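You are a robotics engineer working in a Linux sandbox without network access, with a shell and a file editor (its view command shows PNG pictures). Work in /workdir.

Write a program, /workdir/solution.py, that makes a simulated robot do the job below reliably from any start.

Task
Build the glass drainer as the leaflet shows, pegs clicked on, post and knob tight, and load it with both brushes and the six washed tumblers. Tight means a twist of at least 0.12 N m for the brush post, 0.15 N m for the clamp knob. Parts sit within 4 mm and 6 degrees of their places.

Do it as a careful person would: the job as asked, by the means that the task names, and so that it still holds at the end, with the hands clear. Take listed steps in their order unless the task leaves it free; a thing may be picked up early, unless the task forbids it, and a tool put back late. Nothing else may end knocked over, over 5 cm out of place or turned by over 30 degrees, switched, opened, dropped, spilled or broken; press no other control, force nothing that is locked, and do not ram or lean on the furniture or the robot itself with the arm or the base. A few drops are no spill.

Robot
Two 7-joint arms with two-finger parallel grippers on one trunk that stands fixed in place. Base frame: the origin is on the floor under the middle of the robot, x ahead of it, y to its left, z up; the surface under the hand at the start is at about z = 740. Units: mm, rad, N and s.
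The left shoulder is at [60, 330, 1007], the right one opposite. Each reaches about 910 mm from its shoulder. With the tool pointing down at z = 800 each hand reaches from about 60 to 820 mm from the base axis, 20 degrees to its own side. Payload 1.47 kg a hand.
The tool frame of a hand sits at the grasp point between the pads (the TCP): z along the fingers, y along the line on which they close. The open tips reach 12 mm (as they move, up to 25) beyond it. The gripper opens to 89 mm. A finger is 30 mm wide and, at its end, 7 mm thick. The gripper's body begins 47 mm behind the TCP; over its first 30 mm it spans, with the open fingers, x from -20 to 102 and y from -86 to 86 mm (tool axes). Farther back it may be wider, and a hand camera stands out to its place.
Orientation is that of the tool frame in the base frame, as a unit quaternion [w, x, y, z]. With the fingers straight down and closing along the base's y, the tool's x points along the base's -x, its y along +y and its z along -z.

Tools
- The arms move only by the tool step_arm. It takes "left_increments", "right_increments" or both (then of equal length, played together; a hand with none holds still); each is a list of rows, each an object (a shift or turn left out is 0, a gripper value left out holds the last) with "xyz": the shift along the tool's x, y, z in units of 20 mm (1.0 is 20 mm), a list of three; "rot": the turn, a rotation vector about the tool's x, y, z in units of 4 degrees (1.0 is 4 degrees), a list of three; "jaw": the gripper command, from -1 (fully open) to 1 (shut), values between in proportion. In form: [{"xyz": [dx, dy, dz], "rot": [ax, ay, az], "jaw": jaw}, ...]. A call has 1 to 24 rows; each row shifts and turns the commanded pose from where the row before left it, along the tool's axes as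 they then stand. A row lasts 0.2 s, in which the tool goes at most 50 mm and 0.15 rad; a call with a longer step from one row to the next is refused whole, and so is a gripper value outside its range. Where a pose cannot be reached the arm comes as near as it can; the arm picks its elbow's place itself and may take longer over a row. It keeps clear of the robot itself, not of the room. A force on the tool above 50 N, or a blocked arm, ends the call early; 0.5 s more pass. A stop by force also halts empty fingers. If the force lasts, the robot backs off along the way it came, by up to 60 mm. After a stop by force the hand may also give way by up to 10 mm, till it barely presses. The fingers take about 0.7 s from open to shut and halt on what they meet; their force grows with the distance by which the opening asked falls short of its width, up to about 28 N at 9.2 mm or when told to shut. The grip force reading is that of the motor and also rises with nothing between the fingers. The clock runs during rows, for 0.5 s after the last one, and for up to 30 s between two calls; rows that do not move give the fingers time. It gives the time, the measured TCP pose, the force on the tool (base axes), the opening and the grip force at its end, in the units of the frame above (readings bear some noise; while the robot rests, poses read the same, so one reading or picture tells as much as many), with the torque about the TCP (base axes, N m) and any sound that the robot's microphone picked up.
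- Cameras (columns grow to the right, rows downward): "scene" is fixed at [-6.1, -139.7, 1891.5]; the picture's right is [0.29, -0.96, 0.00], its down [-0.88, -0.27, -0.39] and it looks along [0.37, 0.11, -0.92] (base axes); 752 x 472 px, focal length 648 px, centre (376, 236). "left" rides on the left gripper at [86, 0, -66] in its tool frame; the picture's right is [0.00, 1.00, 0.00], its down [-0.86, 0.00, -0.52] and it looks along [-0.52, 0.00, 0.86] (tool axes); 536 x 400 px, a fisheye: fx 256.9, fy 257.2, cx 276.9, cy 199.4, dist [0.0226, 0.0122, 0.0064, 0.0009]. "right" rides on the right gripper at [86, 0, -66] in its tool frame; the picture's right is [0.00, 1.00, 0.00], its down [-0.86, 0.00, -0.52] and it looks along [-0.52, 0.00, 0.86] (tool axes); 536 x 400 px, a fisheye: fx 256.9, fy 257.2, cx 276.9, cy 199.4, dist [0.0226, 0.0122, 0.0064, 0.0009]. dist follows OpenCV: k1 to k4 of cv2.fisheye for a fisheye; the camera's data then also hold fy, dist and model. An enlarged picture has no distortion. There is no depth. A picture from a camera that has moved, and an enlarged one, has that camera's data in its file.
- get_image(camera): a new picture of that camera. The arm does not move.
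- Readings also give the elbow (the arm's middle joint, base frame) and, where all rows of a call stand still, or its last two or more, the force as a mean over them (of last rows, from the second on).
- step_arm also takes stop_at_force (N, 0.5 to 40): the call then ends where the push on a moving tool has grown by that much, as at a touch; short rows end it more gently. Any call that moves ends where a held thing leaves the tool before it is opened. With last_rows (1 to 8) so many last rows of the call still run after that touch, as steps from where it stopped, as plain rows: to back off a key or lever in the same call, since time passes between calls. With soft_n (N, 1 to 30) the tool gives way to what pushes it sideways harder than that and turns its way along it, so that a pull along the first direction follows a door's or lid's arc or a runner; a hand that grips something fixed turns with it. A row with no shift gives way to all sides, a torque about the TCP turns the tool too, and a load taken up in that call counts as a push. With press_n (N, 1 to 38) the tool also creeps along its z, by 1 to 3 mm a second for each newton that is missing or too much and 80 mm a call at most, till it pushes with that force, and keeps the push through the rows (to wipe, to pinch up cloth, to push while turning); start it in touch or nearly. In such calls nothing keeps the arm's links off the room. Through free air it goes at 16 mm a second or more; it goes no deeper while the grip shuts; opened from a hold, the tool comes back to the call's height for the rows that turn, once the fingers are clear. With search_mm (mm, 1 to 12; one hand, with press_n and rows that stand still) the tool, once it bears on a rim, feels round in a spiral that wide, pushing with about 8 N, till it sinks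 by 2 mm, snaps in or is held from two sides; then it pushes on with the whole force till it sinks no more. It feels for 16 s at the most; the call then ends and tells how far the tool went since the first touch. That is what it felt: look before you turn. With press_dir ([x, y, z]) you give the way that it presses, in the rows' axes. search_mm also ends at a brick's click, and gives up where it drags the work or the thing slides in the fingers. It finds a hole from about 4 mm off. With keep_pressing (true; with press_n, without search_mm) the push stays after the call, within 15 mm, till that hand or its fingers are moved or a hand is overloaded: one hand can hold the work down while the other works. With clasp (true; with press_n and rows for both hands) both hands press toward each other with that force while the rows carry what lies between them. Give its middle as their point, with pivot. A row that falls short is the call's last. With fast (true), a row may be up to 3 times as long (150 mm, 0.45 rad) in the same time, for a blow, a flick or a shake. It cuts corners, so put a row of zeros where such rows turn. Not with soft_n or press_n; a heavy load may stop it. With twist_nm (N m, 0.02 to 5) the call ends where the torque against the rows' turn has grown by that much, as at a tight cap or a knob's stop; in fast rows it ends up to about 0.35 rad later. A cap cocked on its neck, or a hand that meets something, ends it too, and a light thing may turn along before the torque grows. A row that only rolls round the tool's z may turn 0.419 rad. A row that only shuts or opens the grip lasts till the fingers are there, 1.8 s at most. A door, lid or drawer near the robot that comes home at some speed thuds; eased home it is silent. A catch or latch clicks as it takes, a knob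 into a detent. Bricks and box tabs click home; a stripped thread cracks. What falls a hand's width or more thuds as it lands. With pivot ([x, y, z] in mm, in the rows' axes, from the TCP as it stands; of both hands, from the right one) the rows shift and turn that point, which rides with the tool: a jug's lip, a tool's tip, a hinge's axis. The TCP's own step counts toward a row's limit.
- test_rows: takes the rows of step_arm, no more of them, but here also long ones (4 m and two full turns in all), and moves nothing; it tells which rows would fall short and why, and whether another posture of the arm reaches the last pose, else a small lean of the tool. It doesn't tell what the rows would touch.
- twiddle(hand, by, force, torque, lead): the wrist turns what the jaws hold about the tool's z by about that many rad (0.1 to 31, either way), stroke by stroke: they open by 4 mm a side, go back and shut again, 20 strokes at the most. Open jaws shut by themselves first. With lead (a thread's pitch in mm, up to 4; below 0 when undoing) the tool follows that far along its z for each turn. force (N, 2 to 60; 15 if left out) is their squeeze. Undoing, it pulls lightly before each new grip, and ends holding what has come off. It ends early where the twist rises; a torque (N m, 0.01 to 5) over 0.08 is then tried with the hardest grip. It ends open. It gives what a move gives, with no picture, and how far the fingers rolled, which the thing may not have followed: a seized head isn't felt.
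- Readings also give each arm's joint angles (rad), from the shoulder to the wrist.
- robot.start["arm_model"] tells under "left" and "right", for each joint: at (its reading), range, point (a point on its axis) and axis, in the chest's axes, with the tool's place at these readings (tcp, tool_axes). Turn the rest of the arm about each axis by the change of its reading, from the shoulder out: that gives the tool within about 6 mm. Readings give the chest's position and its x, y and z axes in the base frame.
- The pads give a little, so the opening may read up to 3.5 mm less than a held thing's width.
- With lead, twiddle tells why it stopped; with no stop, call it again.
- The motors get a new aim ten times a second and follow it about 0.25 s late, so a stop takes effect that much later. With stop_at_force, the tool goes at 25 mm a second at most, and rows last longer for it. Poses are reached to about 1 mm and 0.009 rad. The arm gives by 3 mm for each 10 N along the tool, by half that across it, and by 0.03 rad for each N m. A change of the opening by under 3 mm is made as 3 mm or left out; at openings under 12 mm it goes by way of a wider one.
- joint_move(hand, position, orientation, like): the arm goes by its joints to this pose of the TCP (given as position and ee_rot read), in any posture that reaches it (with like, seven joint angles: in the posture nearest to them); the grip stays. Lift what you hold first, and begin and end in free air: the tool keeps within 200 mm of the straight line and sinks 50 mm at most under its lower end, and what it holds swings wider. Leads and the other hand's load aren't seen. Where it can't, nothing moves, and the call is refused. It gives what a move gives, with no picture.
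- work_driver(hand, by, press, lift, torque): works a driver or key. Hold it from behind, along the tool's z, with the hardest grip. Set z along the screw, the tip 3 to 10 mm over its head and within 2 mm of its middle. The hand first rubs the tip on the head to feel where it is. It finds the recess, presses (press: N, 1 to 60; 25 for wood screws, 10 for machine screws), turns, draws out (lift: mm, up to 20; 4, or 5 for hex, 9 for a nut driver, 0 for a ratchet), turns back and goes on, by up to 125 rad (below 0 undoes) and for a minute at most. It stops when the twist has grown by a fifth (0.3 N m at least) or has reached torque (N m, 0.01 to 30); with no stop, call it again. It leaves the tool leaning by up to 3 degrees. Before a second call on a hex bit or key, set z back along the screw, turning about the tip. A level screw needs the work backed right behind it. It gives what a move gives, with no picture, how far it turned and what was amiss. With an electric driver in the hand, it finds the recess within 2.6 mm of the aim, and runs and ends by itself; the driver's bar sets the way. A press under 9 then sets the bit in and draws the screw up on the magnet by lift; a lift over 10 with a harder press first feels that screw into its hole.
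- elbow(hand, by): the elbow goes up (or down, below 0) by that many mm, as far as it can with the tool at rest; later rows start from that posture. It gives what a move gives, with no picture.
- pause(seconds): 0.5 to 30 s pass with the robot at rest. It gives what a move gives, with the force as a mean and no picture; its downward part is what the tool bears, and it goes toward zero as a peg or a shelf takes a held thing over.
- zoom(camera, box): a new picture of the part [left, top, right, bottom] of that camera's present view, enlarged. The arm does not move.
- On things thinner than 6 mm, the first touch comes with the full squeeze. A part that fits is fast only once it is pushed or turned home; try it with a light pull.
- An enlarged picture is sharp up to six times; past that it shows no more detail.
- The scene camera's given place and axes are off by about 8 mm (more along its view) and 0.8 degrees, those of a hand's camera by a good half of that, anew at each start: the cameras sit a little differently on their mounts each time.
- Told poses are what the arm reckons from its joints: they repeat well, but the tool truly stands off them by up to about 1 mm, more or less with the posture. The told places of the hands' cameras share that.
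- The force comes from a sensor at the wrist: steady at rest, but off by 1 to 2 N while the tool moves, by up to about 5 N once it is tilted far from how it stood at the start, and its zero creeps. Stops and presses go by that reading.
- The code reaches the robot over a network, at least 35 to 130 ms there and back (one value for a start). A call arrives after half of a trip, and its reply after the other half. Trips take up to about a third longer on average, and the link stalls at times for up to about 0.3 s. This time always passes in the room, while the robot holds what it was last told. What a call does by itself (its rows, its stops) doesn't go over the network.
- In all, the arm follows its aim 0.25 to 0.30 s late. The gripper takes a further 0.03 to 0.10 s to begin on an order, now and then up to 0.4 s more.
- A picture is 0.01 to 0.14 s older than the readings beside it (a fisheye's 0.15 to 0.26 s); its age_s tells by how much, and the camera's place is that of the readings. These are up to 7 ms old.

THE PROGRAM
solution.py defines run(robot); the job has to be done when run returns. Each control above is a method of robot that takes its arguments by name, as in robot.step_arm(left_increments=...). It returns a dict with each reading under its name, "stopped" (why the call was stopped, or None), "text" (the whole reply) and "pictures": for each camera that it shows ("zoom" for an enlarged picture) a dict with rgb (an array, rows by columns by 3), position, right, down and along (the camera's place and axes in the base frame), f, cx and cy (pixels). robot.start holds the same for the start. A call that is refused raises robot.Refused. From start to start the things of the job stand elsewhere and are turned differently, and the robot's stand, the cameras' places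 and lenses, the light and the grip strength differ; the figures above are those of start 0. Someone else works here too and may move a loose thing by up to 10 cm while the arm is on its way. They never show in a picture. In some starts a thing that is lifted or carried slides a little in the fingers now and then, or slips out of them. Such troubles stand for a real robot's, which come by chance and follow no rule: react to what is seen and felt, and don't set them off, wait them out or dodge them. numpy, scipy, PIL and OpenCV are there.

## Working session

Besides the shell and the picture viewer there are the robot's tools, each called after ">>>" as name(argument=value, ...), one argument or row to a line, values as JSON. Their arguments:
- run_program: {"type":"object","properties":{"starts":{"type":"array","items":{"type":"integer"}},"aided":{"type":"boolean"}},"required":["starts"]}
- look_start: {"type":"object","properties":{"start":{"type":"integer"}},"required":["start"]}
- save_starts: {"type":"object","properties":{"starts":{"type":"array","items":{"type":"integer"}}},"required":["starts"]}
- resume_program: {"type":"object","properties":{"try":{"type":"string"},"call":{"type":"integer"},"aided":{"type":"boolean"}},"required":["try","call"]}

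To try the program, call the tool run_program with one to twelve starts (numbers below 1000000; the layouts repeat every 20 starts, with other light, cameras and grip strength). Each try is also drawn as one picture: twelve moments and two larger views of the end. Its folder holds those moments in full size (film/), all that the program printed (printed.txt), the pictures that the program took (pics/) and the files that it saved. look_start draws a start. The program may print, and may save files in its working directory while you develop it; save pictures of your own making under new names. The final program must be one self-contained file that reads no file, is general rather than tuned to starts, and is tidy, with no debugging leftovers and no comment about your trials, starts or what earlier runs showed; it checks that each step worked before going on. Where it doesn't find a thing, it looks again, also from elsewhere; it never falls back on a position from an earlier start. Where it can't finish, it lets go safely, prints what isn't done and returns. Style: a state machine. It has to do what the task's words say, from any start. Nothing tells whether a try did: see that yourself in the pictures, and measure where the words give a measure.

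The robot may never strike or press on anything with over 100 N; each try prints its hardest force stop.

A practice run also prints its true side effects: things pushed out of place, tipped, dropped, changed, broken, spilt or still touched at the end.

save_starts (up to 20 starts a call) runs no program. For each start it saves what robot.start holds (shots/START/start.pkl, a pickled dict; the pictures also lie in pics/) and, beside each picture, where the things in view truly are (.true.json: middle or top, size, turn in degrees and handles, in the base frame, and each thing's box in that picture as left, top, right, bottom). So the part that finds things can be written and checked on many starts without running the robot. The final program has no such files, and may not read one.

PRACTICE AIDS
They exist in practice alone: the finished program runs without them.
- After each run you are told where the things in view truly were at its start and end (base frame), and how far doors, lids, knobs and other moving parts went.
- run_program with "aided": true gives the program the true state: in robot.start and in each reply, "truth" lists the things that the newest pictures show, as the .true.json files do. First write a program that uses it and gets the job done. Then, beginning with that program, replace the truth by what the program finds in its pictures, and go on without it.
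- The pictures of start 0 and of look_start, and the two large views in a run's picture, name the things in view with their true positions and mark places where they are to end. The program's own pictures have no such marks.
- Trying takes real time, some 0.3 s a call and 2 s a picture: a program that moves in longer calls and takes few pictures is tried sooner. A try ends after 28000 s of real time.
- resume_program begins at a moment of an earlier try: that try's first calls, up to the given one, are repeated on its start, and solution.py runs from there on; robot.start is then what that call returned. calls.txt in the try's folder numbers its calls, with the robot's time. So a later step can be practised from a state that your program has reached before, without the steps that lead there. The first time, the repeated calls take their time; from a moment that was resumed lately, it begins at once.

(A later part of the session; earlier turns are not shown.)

```bash
cd /workdir && ls src dev runs | head -100 && wc -l src/*.py
```

```text
dev:
all20.sh
base0.py
base1.py
build.sh
cal4.pkl
cal5_0.pkl
cal5_20.pkl
dbg.py
dbg2.py
e1.py
e2.py
e3.py
e4.py
e5.py
e6.py
e7.py
ed.py
fake.py
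geo.py
kin0.py
lg.py
lib.py
m6.py
m_cal.py
m_chk.py
m_fing.py
m_parts.py
m_tray.py
m_tray2.py
m_tray3.py
meas.py
mk.sh
q1.py
q2.py
rec.py
rl.py
t.py
t1.py
t2.py
t3.py
t4.py
t5.py
t6.py
t7.py
t8.py
t9.py
tail.py
tray0.pkl
v.py
x1.py
x2.py
x3.py
x4.py
xh.py
xi.py
xk.py

runs:
001_start0
003_start0
004_start0
005_start0
006_start0
007_start0
007_start12
008_start1
008_start2
008_start3
008_start4
008_start5
008_start6
008_start7
008_start8
008_start9
009_start10
009_start11
009_start13
009_start14
009_start15
009_start16
009_start17
009_start18
009_start19
010_start0
010_start20
011_start20
012_start20
013_start20
014_start21
014_start22
014_start23
014_start24
014_start25
014_start26
014_start27
014_start28
014_start29
014_start30
015_start31
  100 src/a_geometry.py
  216 src/b_motion.py
  276 src/c_vision.py
  216 src/d_parts.py
  139 src/e_finding.py
   40 src/f_calibration.py
  202 src/g_scene.py
  402 src/h_hand.py
  340 src/j_job.py
 1931 total
```

```bash
cd /workdir && cat src/a_geometry.py src/b_motion.py
```

```text
import copy
import math
from collections import Counter
from functools import cached_property, lru_cache
from itertools import accumulate, islice

import cv2
import numpy as np
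from scipy import fft, ndimage
from scipy.spatial.distance import cdist
from scipy.spatial.transform import Rotation

DEG = np.pi / 180
X, Y, Z = np.eye(3)


# --------------------------------------------------------------------------- geometry

def unit(v):
    v = np.asarray(v, float)
    return v / np.maximum(np.linalg.norm(v, axis=-1, keepdims=True), 1e-12)


def norm(v):
    return float(np.sqrt(np.vdot(v, v)))


def turn(vector):
    x, y, z = map(float, vector)
    angle = max(math.hypot(x, y, z), 1e-9)
    a, b, c = math.sin(angle) / angle, (1 - math.cos(angle)) / angle ** 2, math.cos(angle)
    return np.array([[c + b * x * x, b * x * y - a * z, b * x * z + a * y],
                     [b * x * y + a * z, c + b * y * y, b * y * z - a * x],
                     [b * x * z - a * y, b * y * z + a * x, c + b * z * z]])


def turn_vector(matrix):
    return cv2.Rodrigues(matrix)[0][:, 0]


def cross(a, b):
    return a[..., [1, 2, 0]] * b[..., [2, 0, 1]] - a[..., [2, 0, 1]] * b[..., [1, 2, 0]]


def swing(a, b):
    """The shortest rotation vector that takes direction a to direction b."""
    axis = cross(a, b)
    if norm(axis) < 1e-9 and a @ b < 0:
        return np.pi * unit(cross(a, X if abs(a[0]) < 0.9 else Y))
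    return unit(axis) * np.arctan2(norm(axis), a @ b)


def heading(angle):
    return np.array([np.cos(angle), np.sin(angle), 0.0])


def bearing(v):
    return np.arctan2(v[1], v[0])


def wrap(angle):
    return (angle + np.pi) % (2 * np.pi) - np.pi


def flat(v):
    return np.array([v[0], v[1], 0.0])


def level(v, z):
    return np.array([v[0], v[1], z])


def downward(side, pitch=0.0):
    """Tool axes with the camera on the side of that bearing; pitch swings the fingers toward the camera's side."""
    return turn(Z * side) @ np.diag([1.0, -1.0, -1.0]) @ turn(Y * pitch)


class Pose:
    def __init__(self, p=(0, 0, 0), R=np.eye(3)):
        self.p, self.R = np.array(p, float), np.array(R, float)

    def __matmul__(self, other):
        return Pose(self.p + self.R @ other.p, self.R @ other.R)

    def __call__(self, points):
        return np.asarray(points, float) @ self.R.T + self.p

    def inverse(self):
        return Pose(-self.R.T @ self.p, self.R.T)

    def shifted(self, v):
        return Pose(self.p + v, self.R)

    def at_height(self, z):
        return Pose(level(self.p, z), self.R)

    @property
    def axis(self):
        return self.R[:, 2]


# --------------------------------------------------------------------------- arms

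ROW_MM, ROW_RAD, ROWS_PER_CALL = 46.0, 0.14, 24
FULL_OPENING = 89.0


class Setback(Exception):
    """A step did not work out; the state machine looks again and retries."""


class Chain:
    """Kinematics of one arm, used to foresee what it can reach."""

    def __init__(self, model, chest):
        self.zero = np.array(model["at"])
        self.points = chest(model["point"])
        self.axes = unit(model["axis"]) @ chest.R.T
        self.tool = chest @ Pose(model["tcp"], np.array(model["tool_axes"]).T)
        self.low, self.high = np.array(model["range"]).T
        self.roll_sense = np.sign(self.axes[6] @ self.tool.axis)
        self.twists = np.zeros((7, 4, 4))
        self.twists[:, :3, :3] = cross(np.eye(3), self.axes[:, None])
        self.twists[:, :3, 3] = cross(self.points, self.axes)

    def forward(self, joints):
        """The tool's pose, and a point and the direction of each joint's axis."""
        angles = (joints - self.zero)[:, None, None]
        steps = np.eye(4) + np.sin(angles) * self.twists + (1 - np.cos(angles)) * (self.twists @ self.twists)
        frames = np.array(list(accumulate(steps, np.matmul)))
        R, t = frames[:, :3, :3], frames[:, :3, 3]
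        return Pose(t[6], R[6]) @ self.tool, np.einsum("nij,nj->ni", R, self.points) + t, np.einsum("nij,nj->ni", R, self.axes)

    def solve(self, joints, goal, rounds=6):
        """Least joint motion toward the goal; returns the joints and how far short they stay (mm)."""
        for i in range(rounds + 1):
            pose, points, axes = self.forward(joints)
            error = np.concatenate([(goal.p - pose.p) / 300, turn_vector(goal.R @ pose.R.T)])
            if i == rounds or norm(error) < 1e-3:
                break
            J = np.vstack([cross(axes, pose.p - points).T / 300, axes.T])
            step = J.T @ np.linalg.solve(J @ J.T + 2e-4 * np.eye(6), error)
            joints = joints + step * min(1.0, 0.6 / np.abs(step).max())
        return joints, 300 * norm(error)

    def slack(self, joints):
        """How far (rad) the posture is from a joint's end and from the stretched arm."""
        return min((joints - self.low).min(), (self.high - joints).min(), joints[3] - 0.45)

    def follow(self, joints, poses):
        """The joints along a path and the least slack on it (below 0: not feasible)."""
        track, least = [], np.inf
        for pose in poses:
            joints, short = self.solve(joints, pose)
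            track.append(joints)
            least = min(least, self.slack(joints) if short < 2 else -1.0)
        return track, least

    def spheres(self, joints):
        """Upper arm, forearm and wrist as centres and radii."""
        shoulder, _, elbow, _, wrist, _, flange = self.forward(joints)[1]
        centres = np.vstack([np.linspace(shoulder, elbow, 4), np.linspace(elbow, wrist, 7)[1:], (wrist + flange) / 2])
        return centres, np.r_[np.full(9, 60.0), 72, 55]


def line(start, goal, winding=0, step=ROW_MM, turn_step=ROW_RAD, ease=True):
    """Poses along a straight move; winding adds whole turns about the tool's own axis."""
    tilt = swing(start.axis, goal.axis)
    rest = (turn(tilt) @ start.R).T @ goal.R
    roll = np.arctan2(rest[1, 0], rest[0, 0]) + 2 * np.pi * winding
    length = max(norm(goal.p - start.p) / step, np.hypot(norm(tilt), roll) / turn_step)
    weights = np.ones(max(1, int(np.ceil(length))))
    if ease and length > 0.5:
        weights = np.r_[0.4, np.ones(max(1, int(np.ceil(length - 1.1)))), 0.5, 0.2]
    return [Pose(start.p + t * (goal.p - start.p), turn(t * tilt) @ start.R @ turn(t * roll * Z))
            for t in np.cumsum(weights) / weights.sum()]


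def rows_along(start, poses):
    rows = []
    for pose in poses:
        step = start.inverse() @ pose
        rows.append({"xyz": (step.p / 20).tolist(), "rot": (turn_vector(step.R) / (4 * DEG)).tolist()})
        start = pose
    return rows


def jaw_for(opening):
    return float(np.clip(1 - 2 * opening / FULL_OPENING, -1, 1))


class Link:
    """The line to the robot; keeps the newest readings and counts the snaps that were heard."""

    def __init__(self, robot):
        self.robot, self.readings, self.moved, self.snaps = robot, robot.start, True, 0

    def call(self, name, **arguments):
        try:
            reply = getattr(self.robot, name)(**arguments)
        except self.robot.Refused as refusal:
            raise Setback(f"{name} was refused: {refusal}")
        if "left_position" in reply:
            self.readings, self.moved = reply, name != "pause"
        self.snaps += "snap" in reply["text"]
        return reply

    def settle(self):
        if self.moved:
            self.call("pause", seconds=0.7)


class Arm:
    def __init__(self, link, name):
        start = link.robot.start
        self.link, self.name = link, name
        self.side = 1 if name == "left" else -1
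        self.chain = Chain(start["arm_model"][name], Pose(start["chest position"], np.array(start["chest axes"]).T))
        self.shoulder = self.chain.points[0]
        self.aim = self.pose

    def reading(self, key):
        return np.array(self.link.readings[f"{self.name}_{key}"], float)

    @property
    def pose(self):
        w, x, y, z = self.reading("ee_rot")
        return Pose(self.reading("position"), Rotation.from_quat([x, y, z, w]).as_matrix())

    @property
    def joints(self):
        return self.reading("joint angles")

    @property
    def opening(self):
        return float(self.reading("width"))

    def posture(self, pose):
        """Elbow-up joints for a pose and their slack."""
        out = flat(pose.p - 200 * pose.axis - self.shoulder)
        roll = wrap(bearing(pose.R[:, 1]) + np.pi / 2 - bearing(out))
        seed = np.array([-self.side * bearing(out), (norm(out) - 400) / 330, 0, 1.9, 0, 1.2, self.side * roll])
        joints, short = self.chain.solve(seed, pose, rounds=14)
        joints[6] = wrap(joints[6])
        return joints, self.chain.slack(joints) if short < 2 else -short

    def twist(self, joints, pose):
        """How far (rad) a joint has strayed from the elbow-up posture."""
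        return np.abs(wrap(joints - self.posture(pose)[0])).max()

    def route(self, start, joints, goal, **pace):
        """The straight move to the goal, wound the way the wrist can go: poses, joints and slack."""
        poses = line(start, goal, **pace)
        track, slack = self.chain.follow(joints, poses)
        if abs(track[-1][6]) > np.pi:
            poses = line(start, goal, -int(np.sign(track[-1][6] * self.chain.roll_sense)), **pace)
            track, slack = self.chain.follow(joints, poses)
        return poses, track, slack

    def play(self, poses, opening=None, still=0, **options):
        return play_together(self.link, {self: poses}, {self: opening}, still, **options)

    def go(self, poses, opening=None):
        """Plays a path through free air."""
        reply = self.play(poses, opening)
        if ended_early(reply):
            raise Setback(f"the {self.name} arm did not get there: {reply['stopped'] or 'out of reach'}")

    def move(self, goal, opening=None, step=ROW_MM):
        self.go(line(self.aim, goal, step=step), opening)

    def feel_down(self, drop, force=4.0, step=4.0):
        """Sinks slowly until it meets something; returns how much of the way is left."""
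        goal = self.aim.shifted(-drop * Z)
        self.play(line(self.aim, goal, step=step, ease=False), stop_at_force=force)
        return self.pose.p[2] - goal.p[2]

    def press_down(self, force, rows):
        self.play([], still=rows, press_n=force, press_dir=(self.aim.R.T @ -Z).tolist())

    def grip(self, opening):
        self.link.call("step_arm", **{self.name + "_increments": [{"jaw": jaw_for(opening)}]})
        return self.opening

    def unwind(self, pose):
        """Go by the joints to the elbow-up posture."""
        x, y, z, w = Rotation.from_matrix(pose.R).as_quat()
        self.link.call("joint_move", hand=self.name, position=pose.p.tolist(), orientation=[w, x, y, z],
                       like=self.posture(pose)[0].tolist())
        self.aim = pose if norm(self.pose.p - pose.p) < 2 else self.pose


def ended_early(reply):
    return bool(reply["stopped"]) or "out of reach" in reply["text"]


def play_together(link, paths, openings=None, still=0, **options):
    """Plays the arms' paths at once; ends at the first call that is stopped or falls short."""
    count = max(len(poses) for poses in paths.values()) + still
    paths = {arm: poses + [poses[-1] if poses else arm.aim] * (count - len(poses)) for arm, poses in paths.items()}
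    for first in range(0, count, ROWS_PER_CALL):
        arguments = {}
        for arm, poses in paths.items():
            part = poses[first:first + ROWS_PER_CALL]
            rows = rows_along(arm.aim, part)
            if openings and openings.get(arm) is not None:
                rows[0]["jaw"] = jaw_for(openings[arm])
            arguments[arm.name + "_increments"] = rows
        reply = link.call("step_arm", **arguments, **options)
        ended = ended_early(reply)
        for arm, poses in paths.items():
            arm.aim = arm.pose if ended or "press_n" in options else poses[first:first + ROWS_PER_CALL][-1]
        if ended:
            break
    return reply
```

```bash
cd /workdir && cat src/c_vision.py
```

```text
# --------------------------------------------------------------------------- pictures and outline fitting

BRIGHT = np.ones((1, 3)) / 3
DARK = -BRIGHT
DARK_OR_GREY = np.vstack([DARK, [1, 0, -0.72]])
WARM = np.array([[0.5, 0, -0.6]])


def tip_reach(opening):
    """How far the finger tips stand beyond the TCP; they move on links of 55 mm."""
    return np.sqrt(55.0 ** 2 - (opening / 2 - 9) ** 2) - 29.9


def hand_boxes(opening):
    """The hand as boxes in the tool frame: ranges of x, y and z."""
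    half, tip = opening / 2, tip_reach(opening)
    knuckle = 52 + 0.78 * half
    finger = [((-16, 16), (half, half + 7), (tip - 40, tip)),
              ((-8, 8), (half, half + 14), (tip - 40, tip - 9)),
              ((-15, 15), (half + 1, half + 20), (tip - 50, tip - 35)),
              ((-10, 10), (half + 8, knuckle), (tip - 72, tip - 47)),
              ((-10, 10), (40, knuckle), (-88, tip - 62))]
    body = [((-24, 24), (-50, 50), (-75, -46)), ((-36, 36), (-50, 50), (-150, -75)), ((-46, 46), (-46, 46), (-200, -150)),
            ((-58, -30), (-22, 22), (-114, -76)), ((30, 80), (-6, 6), (-126, -80)), ((70, 108), (-13, 13), (-98, -60))]
    return np.array(finger + [(x, (-y[1], -y[0]), z) for x, y, z in finger] + body, float)


def box_points(box, spacing):
    """Points over the faces of a box."""
    steps = [np.linspace(low, high, 2 + int((high - low) / spacing)) for low, high in box]
    points = np.stack(np.meshgrid(*steps), -1).reshape(-1, 3)
    return points[np.any((points == box[:, 0]) | (points == box[:, 1]), axis=1)]


def ramp(values, start, end):
    return np.clip((values - start) / (end - start), 0, 1).astype(np.float32)


def shades(rgb):
    """Warmth, greenness and lightness, all as logarithms so that the exposure drops out."""
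    red, green, blue = np.moveaxis(np.log(rgb + 6), -1, 0)
    return red - blue, green - (red + blue) / 2, (red + green + blue) / 3


def camera_pose(data):
    u, _, v = np.linalg.svd(np.array([data["right"], data["down"], data["along"]], float).T)
    return Pose(data["position"], u @ v)


class Eye:
    """A hand camera: where it is told to sit on the hand, and where it has been found to sit."""

    def __init__(self, data, tool):
        self.told = self.mount = tool.inverse() @ camera_pose(data)
        self.table = None

    def learn_table(self, picture):
        """The table is the bluest large area; its colour gives this camera's cast."""
        warm, green, _ = shades(picture.rgb[picture.rgb.mean(2) > 45])
        middle = np.percentile(warm, 10)
        for _ in range(3):
            near = np.abs(warm - middle) < 0.08
            middle = np.median(warm[near])
        self.table = middle, np.median(green[near])

    def corrected(self, x):
        return Pose(self.told.p + x[:3], self.told.R @ turn(x[3:6] * DEG))


class Picture:
    def __init__(self, data, eye, position, opening):
        self.rgb = cv2.GaussianBlur(np.asarray(data["rgb"], np.float32), (0, 0), 0.9)
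        self.size = np.array(self.rgb.shape[1::-1])
        self.focal = np.array([data["f"], data.get("fy", data["f"])])
        self.centre = np.array([data["cx"], data["cy"]]) - 0.5
        self.bend = np.r_[1, data["dist"]][::-1] if data.get("model") == "fisheye" else None
        self.eye, self.opening = eye, opening
        self.tool = Pose(position, camera_pose(data).R @ eye.told.R.T)

    @property
    def camera(self):
        return self.tool @ self.eye.mount

    def project(self, q):
        """Pixels of points in the camera's frame."""
        if self.bend is None:
            return self.centre + self.focal * q[..., :2] / np.maximum(q[..., 2:], 1e-3)
        aside = np.hypot(q[..., :1], q[..., 1:2]) + 1e-9
        angle = np.arctan2(aside, q[..., 2:])
        return self.centre + self.focal * q[..., :2] * (angle / aside * np.polyval(self.bend, angle ** 2))

    def pixels(self, points):
        return self.project(self.camera.inverse()(points))

    def rays(self, pixels):
        q = (np.asarray(pixels, float) - self.centre) / self.focal
        if self.bend is not None:
            angle = bent = np.linalg.norm(q, axis=-1, keepdims=True)
            for _ in range(6):
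                angle = bent / np.polyval(self.bend, angle ** 2)
            q = unit(q) * np.tan(np.minimum(angle, 1.55))
        return unit(np.concatenate([q, np.ones_like(q[..., :1])], -1)) @ self.camera.R.T

    def ground(self, pixels, z):
        """Where the pixels' rays meet the level z."""
        rays, eye = self.rays(pixels), self.camera.p
        return eye + rays * (z - eye[2]) / np.minimum(rays[..., 2:], -1e-3)

    def inside(self, pixels, border=0.0):
        return np.all((pixels >= border) & (pixels <= self.size - 1 - border), axis=-1)

    @cached_property
    def hidden(self):
        """Where the own hand or the lens's border hides the scene."""
        mask = np.zeros(self.rgb.shape[:2], np.uint8)
        for box in hand_boxes(self.opening)[:11]:
            pixels = self.project(self.eye.mount.inverse()(box_points(box, 12)))
            cv2.fillConvexPoly(mask, cv2.convexHull(np.clip(pixels, -3000, 3000).astype(np.int32)), 1)
        if self.bend is not None:
            rows, columns = np.indices(mask.shape)
            mask |= np.hypot(columns - self.centre[0], rows - self.centre[1]) > 268
        return cv2.dilate(mask, np.ones((7, 7), np.uint8)).astype(np.float32)

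    def without(self, things):
        """The same picture with these things left out."""
        twin = copy.copy(self)
        twin.hidden = self.hidden.copy()
        for thing in things:
            points = self.camera.inverse()(thing.skin)
            pixels = self.project(points[points[:, 2] > 0])
            if len(pixels):
                cv2.fillConvexPoly(twin.hidden, cv2.convexHull(np.clip(pixels, -3000, 3000).astype(np.int32)), 1)
        return twin

    @cached_property
    def colours(self):
        """For each kind of surface, how much each pixel looks like it."""
        warm, green, light = shades(self.rgb)
        warm, green = warm - self.eye.table[0], green - self.eye.table[1]
        table = ramp(warm, 0.1, 0.05) * (1 - self.hidden)
        usual = (table * light).sum() / table.sum() if table.sum() > 500 else np.log(85.0)
        nearby = [cv2.blur(image, (91, 91)) for image in (table * (light - usual), table)]
        light = light - usual - nearby[0] / (nearby[1] + 0.02)
        thing, grey = ramp(warm, 0.06, 0.16), ramp(warm, 0.8, 0.6) * ramp(green, 0.2, 0.1)
        return {"table": table,
                "any": thing,
                "black": thing * grey * ramp(light, -0.1, -0.3),
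                "dull": thing * grey * ramp(light, 0.3, 0.15),
                "white": ramp(warm, 0.2, 0.3) * grey * ramp(light, 0.2, 0.35),
                "orange": ramp(warm, 0.8, 1.1) * ramp(green, -0.35, -0.22),
                "wood": ramp(warm, 0.6, 0.8) * ramp(green, -0.35, -0.22),
                "red": ramp(warm, 0.6, 0.9) * ramp(green, -0.22, -0.35),
                "green": thing * ramp(green, 0.1, 0.25),
                "clear": ramp(warm, 0.04, 0.1) * grey * ramp(light, -0.35, -0.2) * ramp(light, 0.55, 0.4)}

    def edges(self, pixels, normals, reach, tint):
        """Along each normal: offset and strength of the best step from a tinted inside to the outside."""
        steps = np.arange(-reach - 1, reach + 1.01, 0.5)
        colours = sample(self.rgb, pixels[:, None] + normals[:, None] * steps[:, None])
        change, steps = colours[:, :-2] - colours[:, 2:], steps[1:-1]
        strength = edge_strength(change, tint)
        peak = np.zeros_like(strength, bool)
        peak[:, 1:-1] = (strength[:, 1:-1] >= strength[:, :-2]) & (strength[:, 1:-1] > strength[:, 2:])
        best = np.argmax((peak * strength * np.exp(-0.5 * (steps / reach) ** 2))[:, 1:-1], axis=1) + 1
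        rows = np.arange(len(best))
        before, at, after = (strength[rows, best + i] for i in (-1, 0, 1))
        offsets = steps[best] + 0.25 * np.clip((before - after) / np.minimum(before - 2 * at + after, -1e-6), -1, 1)
        return offsets, at * peak[rows, best]


def edge_strength(change, tint):
    return np.linalg.norm(change, axis=-1) / 2 if tint is None else (change @ tint.T).max(-1, initial=0)


def sample(image, pixels):
    if not pixels.size:
        return np.zeros(pixels.shape[:-1] + image.shape[2:])
    grid = np.clip(pixels, -5, 5000).astype(np.float32).reshape(len(pixels), -1, 2)
    values = cv2.remap(image, grid, None, cv2.INTER_LINEAR, borderMode=cv2.BORDER_REPLICATE)
    return values.reshape(pixels.shape[:-1] + image.shape[2:])


def segments(*parts):
    """Points and tangents on straight edges, each given as start, end and number of points."""
    points = [np.add(a, np.outer((np.arange(n) + 0.5) / n, np.subtract(b, a))) for a, b, n in parts]
    tangents = [np.tile(unit(np.subtract(b, a)), (n, 1)) for a, b, n in parts]
    return np.vstack(points), np.vstack(tangents)


def rectangle(length, width, z, spacing):
    corners = np.array([[1, 1, 0], [-1, 1, 0], [-1, -1, 0], [1, -1, 0]]) * [length / 2, width / 2, 0] + z * Z
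    sides = zip(corners, np.roll(corners, -1, axis=0))
    return segments(*[(a + 2 * unit(b - a), b - 2 * unit(b - a), int(norm(b - a) / spacing)) for a, b in sides])


def circle(centre, radius, count=36):
    """Anticlockwise seen from above; a radius below 0 gives the edge of a hole."""
    angles = 2 * np.pi * (np.arange(count) + 0.5) / count
    spokes = np.outer(np.cos(angles), X) + np.outer(np.sin(angles), Y)
    return centre + abs(radius) * spokes, np.sign(radius) * spokes[:, [1, 0, 2]] * [-1, 1, 0]


def joined(*outlines):
    return tuple(np.concatenate(part) for part in zip(*outlines))


def finger_outline(opening):
    points, tangents = segments(((7.4, 13.9, -25), (7.4, 13.9, -11), 5), ((15.6, 6.9, -10), (15.6, 6.9, -4), 4),
                                ((13.6, 6.2, 0), (13.6, 2.8, 0), 5), ((10, 0, -1), (-10, 0, -1), 8),
                                ((-15, 0, -6), (-15, 0, -32), 10))
    points = points + [0, opening / 2, tip_reach(opening)]
    return joined((points, tangents), (points * [1, -1, 1], tangents * [-1, 1, -1]))


class Sight:
    """One thing in one picture.

    place(x) gives the thing's pose in the camera's frame for the unknowns x; outline(eye) gives the points and
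    tangents of its edges as seen from eye, in its own frame, with the thing on the left of each tangent.
    """

    def __init__(self, picture, place, outline, tint, hidden=None):
        self.picture, self.place, self.outline, self.tint, self.hidden = picture, place, outline, tint, hidden

    def trace(self, x, border):
        """The outline's points that are in view, with their pixels and outward normals."""
        pose = self.place(x)
        points, tangents = self.outline(pose.inverse().p)
        pixels = self.picture.project(pose(points))
        along = unit(self.picture.project(pose(points + 0.01 * tangents)) - pixels)
        seen = self.picture.inside(pixels, border) & (pose(points)[:, 2] > 10)
        if self.hidden is not None:
            seen &= sample(self.hidden, pixels) < 0.01
        return points[seen], pixels[seen], np.c_[-along[:, 1], along[:, 0]][seen]

    def contrast(self, x, shifts):
        """How much edge lies under the outline when the thing is shifted (camera's axes)."""
        points, _, normals = self.trace(x, 4)
        pixels = self.picture.project(self.place(x)(points) + shifts[:, None])
        change = sample(self.picture.rgb, pixels - normals) - sample(self.picture.rgb, pixels + normals)
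        return np.minimum(edge_strength(change, self.tint), 10).sum(1)

    def match(self, x, reach):
        """Looks for the edges near x; returns their weights and a function for the misses (px) at any x."""
        points, pixels, normals = self.trace(x, reach + 2)
        if not len(points):
            return np.zeros(0), lambda x: np.zeros(0)
        offsets, strength = self.picture.edges(pixels, normals, reach, self.tint)
        found = (pixels * normals).sum(1) + offsets
        weights = np.clip((strength - 1) / 3, 0, 1)
        return weights, lambda x: (self.picture.project(self.place(x)(points)) * normals).sum(1) - found

    def support(self, x, within=1.2):
        """The share of the outline that lies on an edge."""
        weights, misses = self.match(x, 2 * within)
        return float(np.mean((weights > 0.25) & (np.abs(misses(x)) < within))) if len(weights) > 5 else 0.0


def fit(x, sights, reaches, spread, expected=None):
    """Moves the unknowns x until the outlines lie on edges; spread tells how far each may be from expected."""
    x = np.array(x, float)
    expected = x.copy() if expected is None else np.asarray(expected, float)
    stiffness = (1.5 / np.asarray(spread, float)) ** 2 * np.ones(len(x))
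    for reach in reaches:
        weights, functions = zip(*[sight.match(x, reach) for sight in sights])
        weights = np.concatenate(weights)
        misses = [np.concatenate([function(x + step) for function in functions])
                  for step in np.vstack([np.zeros(len(x)), 1e-3 * np.eye(len(x))])]
        J, step = (np.array(misses[1:]) - misses[0]).T / 1e-3, np.zeros(len(x))
        for scale in np.geomspace(reach, max(0.5, reach / 6), 8):
            weighted = J.T * weights / (1 + ((misses[0] + J @ step) / scale) ** 2)
            step = -np.linalg.solve(weighted @ J + np.diag(stiffness), weighted @ misses[0] + stiffness * (x - expected))
        x += step
    return x
```

```bash
cd /workdir && cat src/d_parts.py src/e_finding.py src/f_calibration.py
```

```text
# --------------------------------------------------------------------------- shapes and parts

FLOOR = 10.8
STUDS = np.array([[-125.1 + 82.05 * i, side * 43.0, FLOOR] for side in (1, -1) for i in range(3)])
RINGS = np.array([[124.7, side * 54.3, FLOOR] for side in (1, -1)])
THREAD = np.array([124.7, 0, FLOOR])


class Solid:
    """A solid of revolution about z, given by (radius, height) from the bottom up."""

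    MARGIN = 130

    def __init__(self, *profile):
        self.profile = np.array(profile, float)
        self.radii, self.heights = self.profile.T + [[0], [1e-6]] * np.arange(len(profile))
        self.length = self.heights[-1]

    def radius(self, height):
        return np.interp(height, self.heights, self.radii, left=0, right=0)

    @cached_property
    def distances(self):
        """Signed distances over radius and height, every half millimetre."""
        radius, height = np.meshgrid(np.arange(0, self.radii.max() + self.MARGIN, 0.5),
                                     np.arange(-self.MARGIN, self.length + self.MARGIN, 0.5), indexing="ij")
        inside = radius < self.radius(height)
        return (ndimage.distance_transform_edt(~inside) - ndimage.distance_transform_edt(inside)) / 2

    def distance(self, points):
        cells = np.hypot(points[..., 0], points[..., 1]), points[..., 2] + self.MARGIN
        return self.distances[tuple(np.clip(2 * cell + 0.5, 0, size - 1).astype(int)
                                    for cell, size in zip(cells, self.distances.shape))]

    @cached_property
    def skin(self):
        heights = np.unique(np.r_[self.heights, np.arange(self.heights[0], self.length, 12.0)])
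        return np.vstack([circle(height * Z, self.radius(height), 12)[0] for height in heights])

    def outline(self, eye):
        """The rims and flanks that graze the sight lines from the eye."""
        parts = []
        for radius, height in self.profile:
            points, tangents = circle(height * Z, radius, int(np.clip(2 * radius, 12, 40)))
            parts.append((points, tangents * np.sign(eye[2] - height)))
        out, away = unit(flat(eye)), max(norm(flat(eye)), 1e-6)
        for (r0, h0), (r1, h1) in zip(self.profile, self.profile[1:]):
            cosine = (r0 + (r1 - r0) * (eye[2] - h0) / (h1 - h0)) / away if h1 - h0 > 3 else 1
            for sense in (1, -1) if abs(cosine) < 1 else ():
                spoke = cosine * out + sense * np.sqrt(1 - cosine ** 2) * cross(Z, out)
                ends = [r0 * spoke + h0 * Z, r1 * spoke + h1 * Z][::sense]
                parts.append(segments((*ends, 1 + int((h1 - h0) / 4))))
        points, tangents = joined(*parts)
        probes = points[:, None] + unit(points - eye)[:, None] * np.sinh(np.linspace(-5, 5, 90))[:, None] * 1.5
        buried = np.hypot(probes[..., 0], probes[..., 1]) < self.radius(probes[..., 2]) - 0.05
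        return points[~buried.any(1)], tangents[~buried.any(1)]

    @property
    def inverted(self):
        return Pose(self.length * Z, turn(np.pi * Y))

    def lying(self, first, second):
        """How it rests on a level top when these two points of its profile bear."""
        (r0, h0), (r1, h1) = self.profile[[first, second]]
        dip = np.arctan2(r0 - r1, h1 - h0)
        return Pose((r0 * np.cos(dip) + h0 * np.sin(dip)) * Z, turn((np.pi / 2 + dip) * Y))


class Slab:
    """A box with its length along x; holes are given by x and radius."""

    def __init__(self, length, width, bottom, top, holes=()):
        self.middle = (bottom + top) / 2 * Z
        self.half = np.array([length, width, top - bottom]) / 2
        self.length, self.holes = top, holes

    def distance(self, points):
        return box_distance(points, self.middle, self.half)

    @cached_property
    def skin(self):
        return box_points(np.c_[self.middle - self.half, self.middle + self.half], 12)

    def outline(self, eye):
        """Seen from above: of each side the top edge, or the bottom edge where that side faces the eye."""
        points, tangents = rectangle(*2 * self.half[:2], self.length, 6)
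        facing = ((eye - points) * cross(tangents, Z)).sum(1) > 0
        points[facing] -= 2 * self.half[2] * Z
        parts = [(points, tangents)]
        for x, radius in self.holes:
            centre = x * X + self.length * Z
            points, tangents = circle(centre, -radius, 24)
            near = (points - centre) @ unit(flat(eye - centre)) > 0.3 * radius
            parts.append((points[near], tangents[near]))
        return joined(*parts)


def box_distance(points, middle, half):
    beyond = np.abs(points - middle) - half
    return np.linalg.norm(np.maximum(beyond, 0), axis=-1) + np.minimum(beyond.max(-1), 0)


class TrayShape(Slab):
    """Its x points to the brush end."""

    def covers(self, points):
        return np.all(np.abs(points[..., :2]) < self.half[:2], axis=-1)

    def distance(self, points):
        outer = super().distance(points)
        hollow = box_distance(points, (FLOOR + 50) * Z, [self.half[0] - 8, self.half[1] - 8, 50])
        studs = box_distance(points[..., None, :], np.vstack([STUDS, THREAD]), [4, 4, 13]).min(-1)
        return np.minimum(np.maximum(outer, -hollow), studs)

    def outline(self, eye):
        points, tangents = rectangle(*2 * self.half[:2], self.length, 9)
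        far = ((eye - points) * cross(tangents, Z)).sum(1) < 0
        return points[far], tangents[far]


class Tent:
    """The leaflet: its bottom edge runs along x, and it leans back toward y."""

    FRONT, RIDGE, BACK = np.array([[0, -97.5, 0], [0, 47.5, 260], [0, 97.5, 0]])
    HALF = 210 * X
    length = RIDGE[2]
    skin = np.linspace(np.linspace([FRONT, BACK] - HALF, [FRONT, BACK] + HALF, 12),
                       np.linspace([RIDGE] - HALF, [RIDGE] + HALF, 12), 8).reshape(-1, 3)

    def distance(self, points):
        front = (points - self.RIDGE) @ unit(cross(X, self.RIDGE - self.FRONT))
        back = (points - self.RIDGE) @ unit(cross(self.RIDGE - self.BACK, X))
        return np.max([front, back, np.abs(points[..., 0]) - self.HALF[0], points[..., 2] - self.length], axis=0)

    def outline(self, eye):
        left, right, rise = self.FRONT - self.HALF, self.FRONT + self.HALF, (self.RIDGE - self.FRONT) / 2
        return segments((left + rise, left, 10), (left, right, 30), (right, right + rise, 10))


class Grip:
    """The fingers across a part's axis, pitched from straight down that axis, with the tips bite mm past it."""

    def __init__(self, width, height, bite, pitch):
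        R = downward(0, pitch)
        self.width, self.bite, self.pitch, self.play, self.risk = width, bite, pitch, 3.5, 0
        self.pose = Pose(height * Z + (bite - tip_reach(width)) * R[:, 2], R)


class Snatch(Grip):
    """A grip on a lying part, swung aside about the vertical: a last resort at the edge of the reach. Any hold will do."""

    def __init__(self, width, height, rest, angle):
        super().__init__(width, height, 15, 154 * DEG)
        up = rest.R[2]
        self.pose = Pose(height * Z + 7 * up, turn(angle * up)) @ self.pose.shifted(-height * Z)
        self.play, self.risk = width - 3, 120


def both_ways(degrees):
    return sorted({sign * angle * DEG for angle in degrees for sign in (1, -1)}, key=abs)


def grips(width, low, bite, *degrees):
    """Grips that leave the part free below the height low."""
    return [Grip(width, low + bite * max(np.cos(pitch), 0) + 15 * abs(np.sin(pitch)), bite, pitch)
            for pitch in both_ways(degrees)]


class Kind:
    """A kind of thing.

    It is found by its colour (on the painted part of its shape) and by edges of its tint, in one of its rests.
    It is fitted with the tool pitched by tilt at most, and stands up by itself when let go at up to lean.
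    """

    def __init__(self, name, shape, colour, tint, painted=None, rests=(), grips=(), tilt=0, lean=0):
        self.name, self.shape, self.colour, self.tint, self.painted = name, shape, colour, tint, painted or shape
        self.rests, self.grips, self.tilt, self.lean = [Pose(), *rests], grips, tilt * DEG, lean * DEG
        self.spins = [Pose(R=turn(angle * DEG * Z)) for angle in range(0, 360, 15 if isinstance(shape, Solid) else 180)]


HANDLE = ((4.4, 66), (10.7, 75), (10.7, 84), (15.4, 84), (15.4, 86.7), (8.7, 86.7), (8.7, 120), (7, 121.2))
PEG_SHAPE = Solid((20.9, 0), (20.9, 3), (6.8, 14), (6.8, 54), (4.8, 57))
PEG_LYING = PEG_SHAPE.lying(1, 3)
POST_SHAPE = Solid((13.8, 0), (13.8, 3), (10, 11), (10, 104.7), (3.9, 104.7), (3.9, 123.8))
BRUSH_SHAPE = Solid((10.4, 0), (10.4, 44.7), (2, 44.7), (2, 66), *HANDLE)
CUP_SHAPE = Solid((20.9, 0), (20.9, 21))
KNOB_SHAPE = Solid((15, 0), (15.5, 1), (15.5, 16.2), (12.9, 18.6))
TUMBLER_SHAPE = Solid((29.4, 0), (23.6, 80.5), (22, 82))

TRAY = Kind("tray", TrayShape(339.6, 183.7, 0, 18), "white", BRIGHT)
LEAFLET = Kind("leaflet", Tent(), "any", BRIGHT, painted=Slab(420, 195, -2, 2))
BLOCK = Kind("block", Slab(175.5, 52, 0, 40), "wood", None)
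RAIL = Kind("rail", Slab(12, 50, -13, 0), "wood", None)
PEG = Kind("peg", PEG_SHAPE, "black", DARK_OR_GREY, rests=[PEG_LYING], tilt=26, lean=23,
           grips=grips(13.8, 17, 7, 0, 12, 25, 70, 78, 85, 95, 105)
           + [Grip(41.8, 1.5, 10, pitch) for pitch in both_ways((120, 135, 150, 165))]
           + [Snatch(40, 1.5, PEG_LYING, angle) for angle in both_ways((18, 33, 48))]
           + [Snatch(60, 28, PEG_LYING, angle) for angle in both_ways((70, 90, 110))])
CUP = Kind("cup", CUP_SHAPE, "orange", WARM, rests=[CUP_SHAPE.lying(0, 1)],
           grips=grips(41.7, 10, 12, 0, 15, 30, 45, 60), tilt=46)
POST = Kind("post", POST_SHAPE, "any", None, rests=[POST_SHAPE.lying(1, 3)],
            grips=grips(19.6, 75, 15, 0, 15, 30, 60, 75), tilt=8)
PLATE = Kind("plate", Slab(147.5, 37.5, 0, 6.5, ((-54, 12), (54, 12))), "dull", DARK_OR_GREY, rests=[Pose(13 * Z)],
             grips=grips(38, -4, 8, 0, 12, 24, 36), tilt=37)
KNOB = Kind("knob", KNOB_SHAPE, "black", DARK_OR_GREY, rests=[KNOB_SHAPE.lying(1, 2)],
            grips=grips(32, 4, 12, 0, 15, 30, 45, 60), tilt=8)
BRUSH = Kind("brush", BRUSH_SHAPE, "red", None, painted=Solid(*HANDLE), rests=[BRUSH_SHAPE.lying(0, 6)],
             grips=grips(17.4, 92, 15, 0, 15, 30, 45, 60, 75), tilt=76)
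GREEN, CLEAR = (Kind(colour + " tumbler", TUMBLER_SHAPE, colour, None, tilt=61,
                     rests=[TUMBLER_SHAPE.inverted, TUMBLER_SHAPE.lying(0, 1)],
                     grips=grips(50.5, 55, 15, 0, 15, 30, 45, 60)
                     + [Grip(56, 20, 15, pitch) for pitch in both_ways((120, 135, 150))])
                for colour in ("green", "clear"))


# --------------------------------------------------------------------------- finding things

class Thing:
    def __init__(self, kind, pose, score=0.0, support=0.0):
        self.kind, self.pose, self.score, self.support = kind, pose, score, support

    @property
    def middle(self):
        return self.pose(self.kind.shape.length / 2 * Z)

    @property
    def upright(self):
        return self.pose.axis[2] > 0.9

    @property
    def skin(self):
        return self.pose(self.kind.shape.skin)

    @property
    def bounds(self):
        return self.skin.min(0) - 2, self.skin.max(0) + 6

    def distance(self, points):
        return self.kind.shape.distance((points - self.pose.p) @ self.pose.R)


ON_TOP = (20, 20, 0.01, 0.01, 0.01, 15)


def fit_pose(kind, pose, pictures, error=8.0, freedom=ON_TOP, frame=None, riders=()):
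    """Lays the outline on the pictures' edges, from a pose that is off by up to error (mm); gives pose and support.

    The thing is shifted along the frame's first two axes and turned about the third. The freedom tells how far it may
    go along and about each of the three (mm, degrees). Riders are parts that are fixed to it: kind, place and picture.
    """
    frame = frame or Pose(pose(kind.shape.length / 2 * Z))
    local = frame.inverse() @ pose

    def nudged(x):
        return frame @ Pose(x[:3], turn(x[3:] * DEG)) @ local

    sights, scales = [], []
    for part, place, picture in [(kind, Pose(), picture) for picture in pictures] + list(riders):
        points, tangents = part.shape.outline((pose @ place).inverse()(picture.camera.p))
        sight = Sight(picture, lambda x, camera=picture.camera.inverse(): camera @ nudged(x),
                      lambda eye, outline=(place(points), tangents @ place.R.T): outline, part.tint, picture.hidden)
        points = sight.trace(np.zeros(6), 4)[0]
        if len(points) > 10:
            sights.append(sight)
            scales.append(picture.focal[0] / np.linalg.norm(pose(points) - picture.camera.p, axis=1).min())
    if not sights:
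        return pose, 0.0
    span = np.linspace(-error, error, 2 * min(12, int(error * max(scales) / 1.3) + 1) + 1)
    shifts = np.stack(np.meshgrid(span, span, [0]), -1).reshape(-1, 3)
    lever = np.hypot(*local(kind.shape.skin).T[:2]).max()
    symmetric = isinstance(kind.shape, Solid) and abs(local.axis[2]) > 0.99
    angles = np.zeros(1) if symmetric else np.linspace(-error, error, len(span) // 2 | 1) / lever / DEG
    contrast = np.array([sum(scale ** 2 * sight.contrast(np.r_[np.zeros(5), angle], shifts @ frame.R.T @ sight.picture.camera.R)
                             for sight, scale in zip(sights, scales)) for angle in angles])
    contrast *= 1 - 0.05 * ((shifts ** 2).sum(1) + (angles[:, None] * DEG * lever) ** 2) / error ** 2
    angle, shift = np.unravel_index(contrast.argmax(), contrast.shape)
    x = fit(np.r_[shifts[shift], 0, 0, angles[angle]], sights, np.geomspace(max(3.0, 3 * max(scales)), 2.0, 4),
            freedom, np.zeros(6))
    supports = [sight.support(x, max(1.2, 0.8 * scale)) for sight, scale in zip(sights, scales)]
    return nudged(x), float(np.average(supports, weights=np.square(scales)))


def correlate(layers, stencils, yaws):
    """For each yaw: the sum over the layers of their correlation with the turned stencils."""
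    (rows, columns), size = layers[0].shape, len(stencils[0])
    shape, middle = [fft.next_fast_len(n + size, True) for n in (rows, columns)], size // 2
    spectra = fft.rfft2(np.float32(layers), shape)
    for yaw in yaws:
        turning = cv2.getRotationMatrix2D((middle, middle), yaw / DEG + 180, 1)
        turned = np.float32([cv2.warpAffine(stencil, turning, (size, size)) for stencil in stencils])
        yield fft.irfft2((spectra * fft.rfft2(turned, shape)).sum(0), shape)[middle:middle + rows, middle:middle + columns]


class Chart:
    """A grid over the table on which the pictures vote for colours, level by level."""

    LEVELS = 0, 5, 10, 15, 20, 30, 40, 50, 60, 75, 85, 100, 115

    def __init__(self, pictures, table, low, high, step):
        self.pictures, self.step, self.allowed = pictures, step, True
        self.cells = np.stack(np.meshgrid(np.arange(low[0], high[0], step), np.arange(low[1], high[1], step), [table],
                                          indexing="ij"), -1)[:, :, 0]
        self.views, self.tallies = {}, {}

    def view(self, height):
        if height not in self.views:
            self.views[height] = []
            for picture in self.pictures:
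                rays = self.cells + height * Z - picture.camera.p
                pixels = picture.project(rays @ picture.camera.R).astype(np.float32)
                nearness = 400 * rays[..., 2] / (rays ** 2).sum(-1)
                weight = picture.inside(pixels) * (1 - sample(picture.hidden, pixels)) * nearness ** 2
                self.views[height].append((picture, pixels, weight.astype(np.float32)))
        return self.views[height]

    def votes(self, colour, height):
        if (colour, height) not in self.tallies:
            view = self.view(height)
            total = sum(weight * sample(picture.colours[colour], pixels) for picture, pixels, weight in view)
            self.tallies[colour, height] = total / (sum(weight for _, _, weight in view) + 0.01)
        return self.tallies[colour, height] * self.allowed

    def stencils(self, kind, rest, skin):
        """For some levels: weights that count the colour inside the thing, and against it in a band around it."""
        low, high = skin[:, 2].min(), skin[:, 2].max()
        shares = (0.12, 0.37, 0.63, 0.88) if isinstance(kind.shape, Solid) else (0.3, 0.9)
        heights = sorted({min(self.LEVELS, key=lambda z: abs(low + share * (high - low) - z)) for share in shares})
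        count = int((np.hypot(*skin.T[:2]).max() + 14) / self.step)
        span = self.step * np.arange(-count, count + 1)
        points = np.stack(np.meshgrid(span, span, heights, indexing="ij"), -1)
        distance = kind.painted.distance((points - rest.p) @ rest.R)
        inside, band = ramp(distance, 1, -2), ramp(distance, 2, 5) * ramp(distance, 13, 9)
        return dict(zip(heights, np.moveaxis(inside / inside.sum() - 0.7 * band / band.sum(), -1, 0)))

    def candidates(self, kind, rest, count):
        """The best places for a thing that rests in this way."""
        skin = rest(kind.painted.skin)
        stencils = self.stencils(kind, rest, skin)
        whole = np.pi if isinstance(kind.painted, Slab) else 2 * np.pi * (abs(rest.axis[2]) < 0.99)
        yaws = np.linspace(0, whole, 1 + int(whole * np.hypot(*skin.T[:2]).max() / 12), endpoint=False)
        layers = [self.votes(kind.colour, height) for height in stencils]
        scores = np.array(list(correlate(layers, list(stencils.values()), yaws)))
        best = scores.max(0)
        peaks = np.argwhere((best == ndimage.maximum_filter(best, int(28 / self.step) | 1)) & (best > 0.15))
        return [Thing(kind, Pose(self.cells[i, j], turn(yaws[scores[:, i, j].argmax()] * Z)) @ rest, best[i, j])
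                for i, j in sorted(peaks, key=lambda cell: -best[tuple(cell)])[:count]]

    def table_border(self):
        """The corners of the table's outline, anticlockwise."""
        labels, _ = ndimage.label(ndimage.binary_opening(self.votes("table", 0) > 0.6, iterations=2))
        cells = np.argwhere((labels > 0) & (np.bincount(labels.ravel())[labels] > (80 / self.step) ** 2))
        return self.cells[tuple(cv2.convexHull(cells)[:, 0].T)]


# --------------------------------------------------------------------------- calibration

def finger_sight(picture, mount):
    outline = finger_outline(picture.opening)
    return Sight(picture, lambda x: mount(x).inverse(), lambda eye: outline, DARK)


def rough_mount(pictures):
    """The camera's shift on the hand that puts the fingers' outline on the most edges."""
    span = np.arange(-16, 16.1, 1.0)
    shifts = np.stack(np.meshgrid(span, span, 1.25 * span[::2], indexing="ij"), -1).reshape(-1, 3)
    score = np.zeros(len(shifts))
    for picture in pictures:
        told = picture.eye.told
        points, _, normals = finger_sight(picture, lambda x: told).trace(None, 0)
        pixels = picture.project(told.inverse()(points) - shifts[:, None])
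        shade = np.log(picture.rgb.mean(2) + 5)
        contrast = sample(shade, pixels + 3 * normals) - sample(shade, pixels - 3 * normals)
        score += np.clip(contrast, -0.6, 0.6).sum(1)
    return told.R @ shifts[np.argmax(score)]


def calibrate(pictures, tray):
    """Finds how one camera sits from its pictures of the fingers and the tray; returns the tray's pose and the fit."""
    eye = pictures[0].eye

    def tray_at(x):
        return Pose(tray.p + x[6:9], turn(x[9] * DEG * Z) @ tray.R)

    fingers = [finger_sight(picture, eye.corrected) for picture in pictures]
    rims = [Sight(picture, lambda x, tool=picture.tool: (tool @ eye.corrected(x)).inverse() @ tray_at(x),
                  TRAY.shape.outline, BRIGHT) for picture in pictures]
    spread = [8, 8, 8, 0.7, 0.7, 0.7, 30, 30, 30, 10]
    x = fit(np.r_[rough_mount(pictures), np.zeros(7)], fingers, (5, 3), [8, 8, 8] + [0.02] * 7)
    x = fit(x, rims, (24, 16, 10), [0.01] * 3 + [0.3] * 3 + spread[6:])
    x = fit(x, fingers + rims, (8, 5, 3, 2.5), spread, np.zeros(10))
    eye.mount = eye.corrected(x)
    return tray_at(x), min(np.mean([sight.support(x) for sight in sights]) for sights in (fingers, rims))
```

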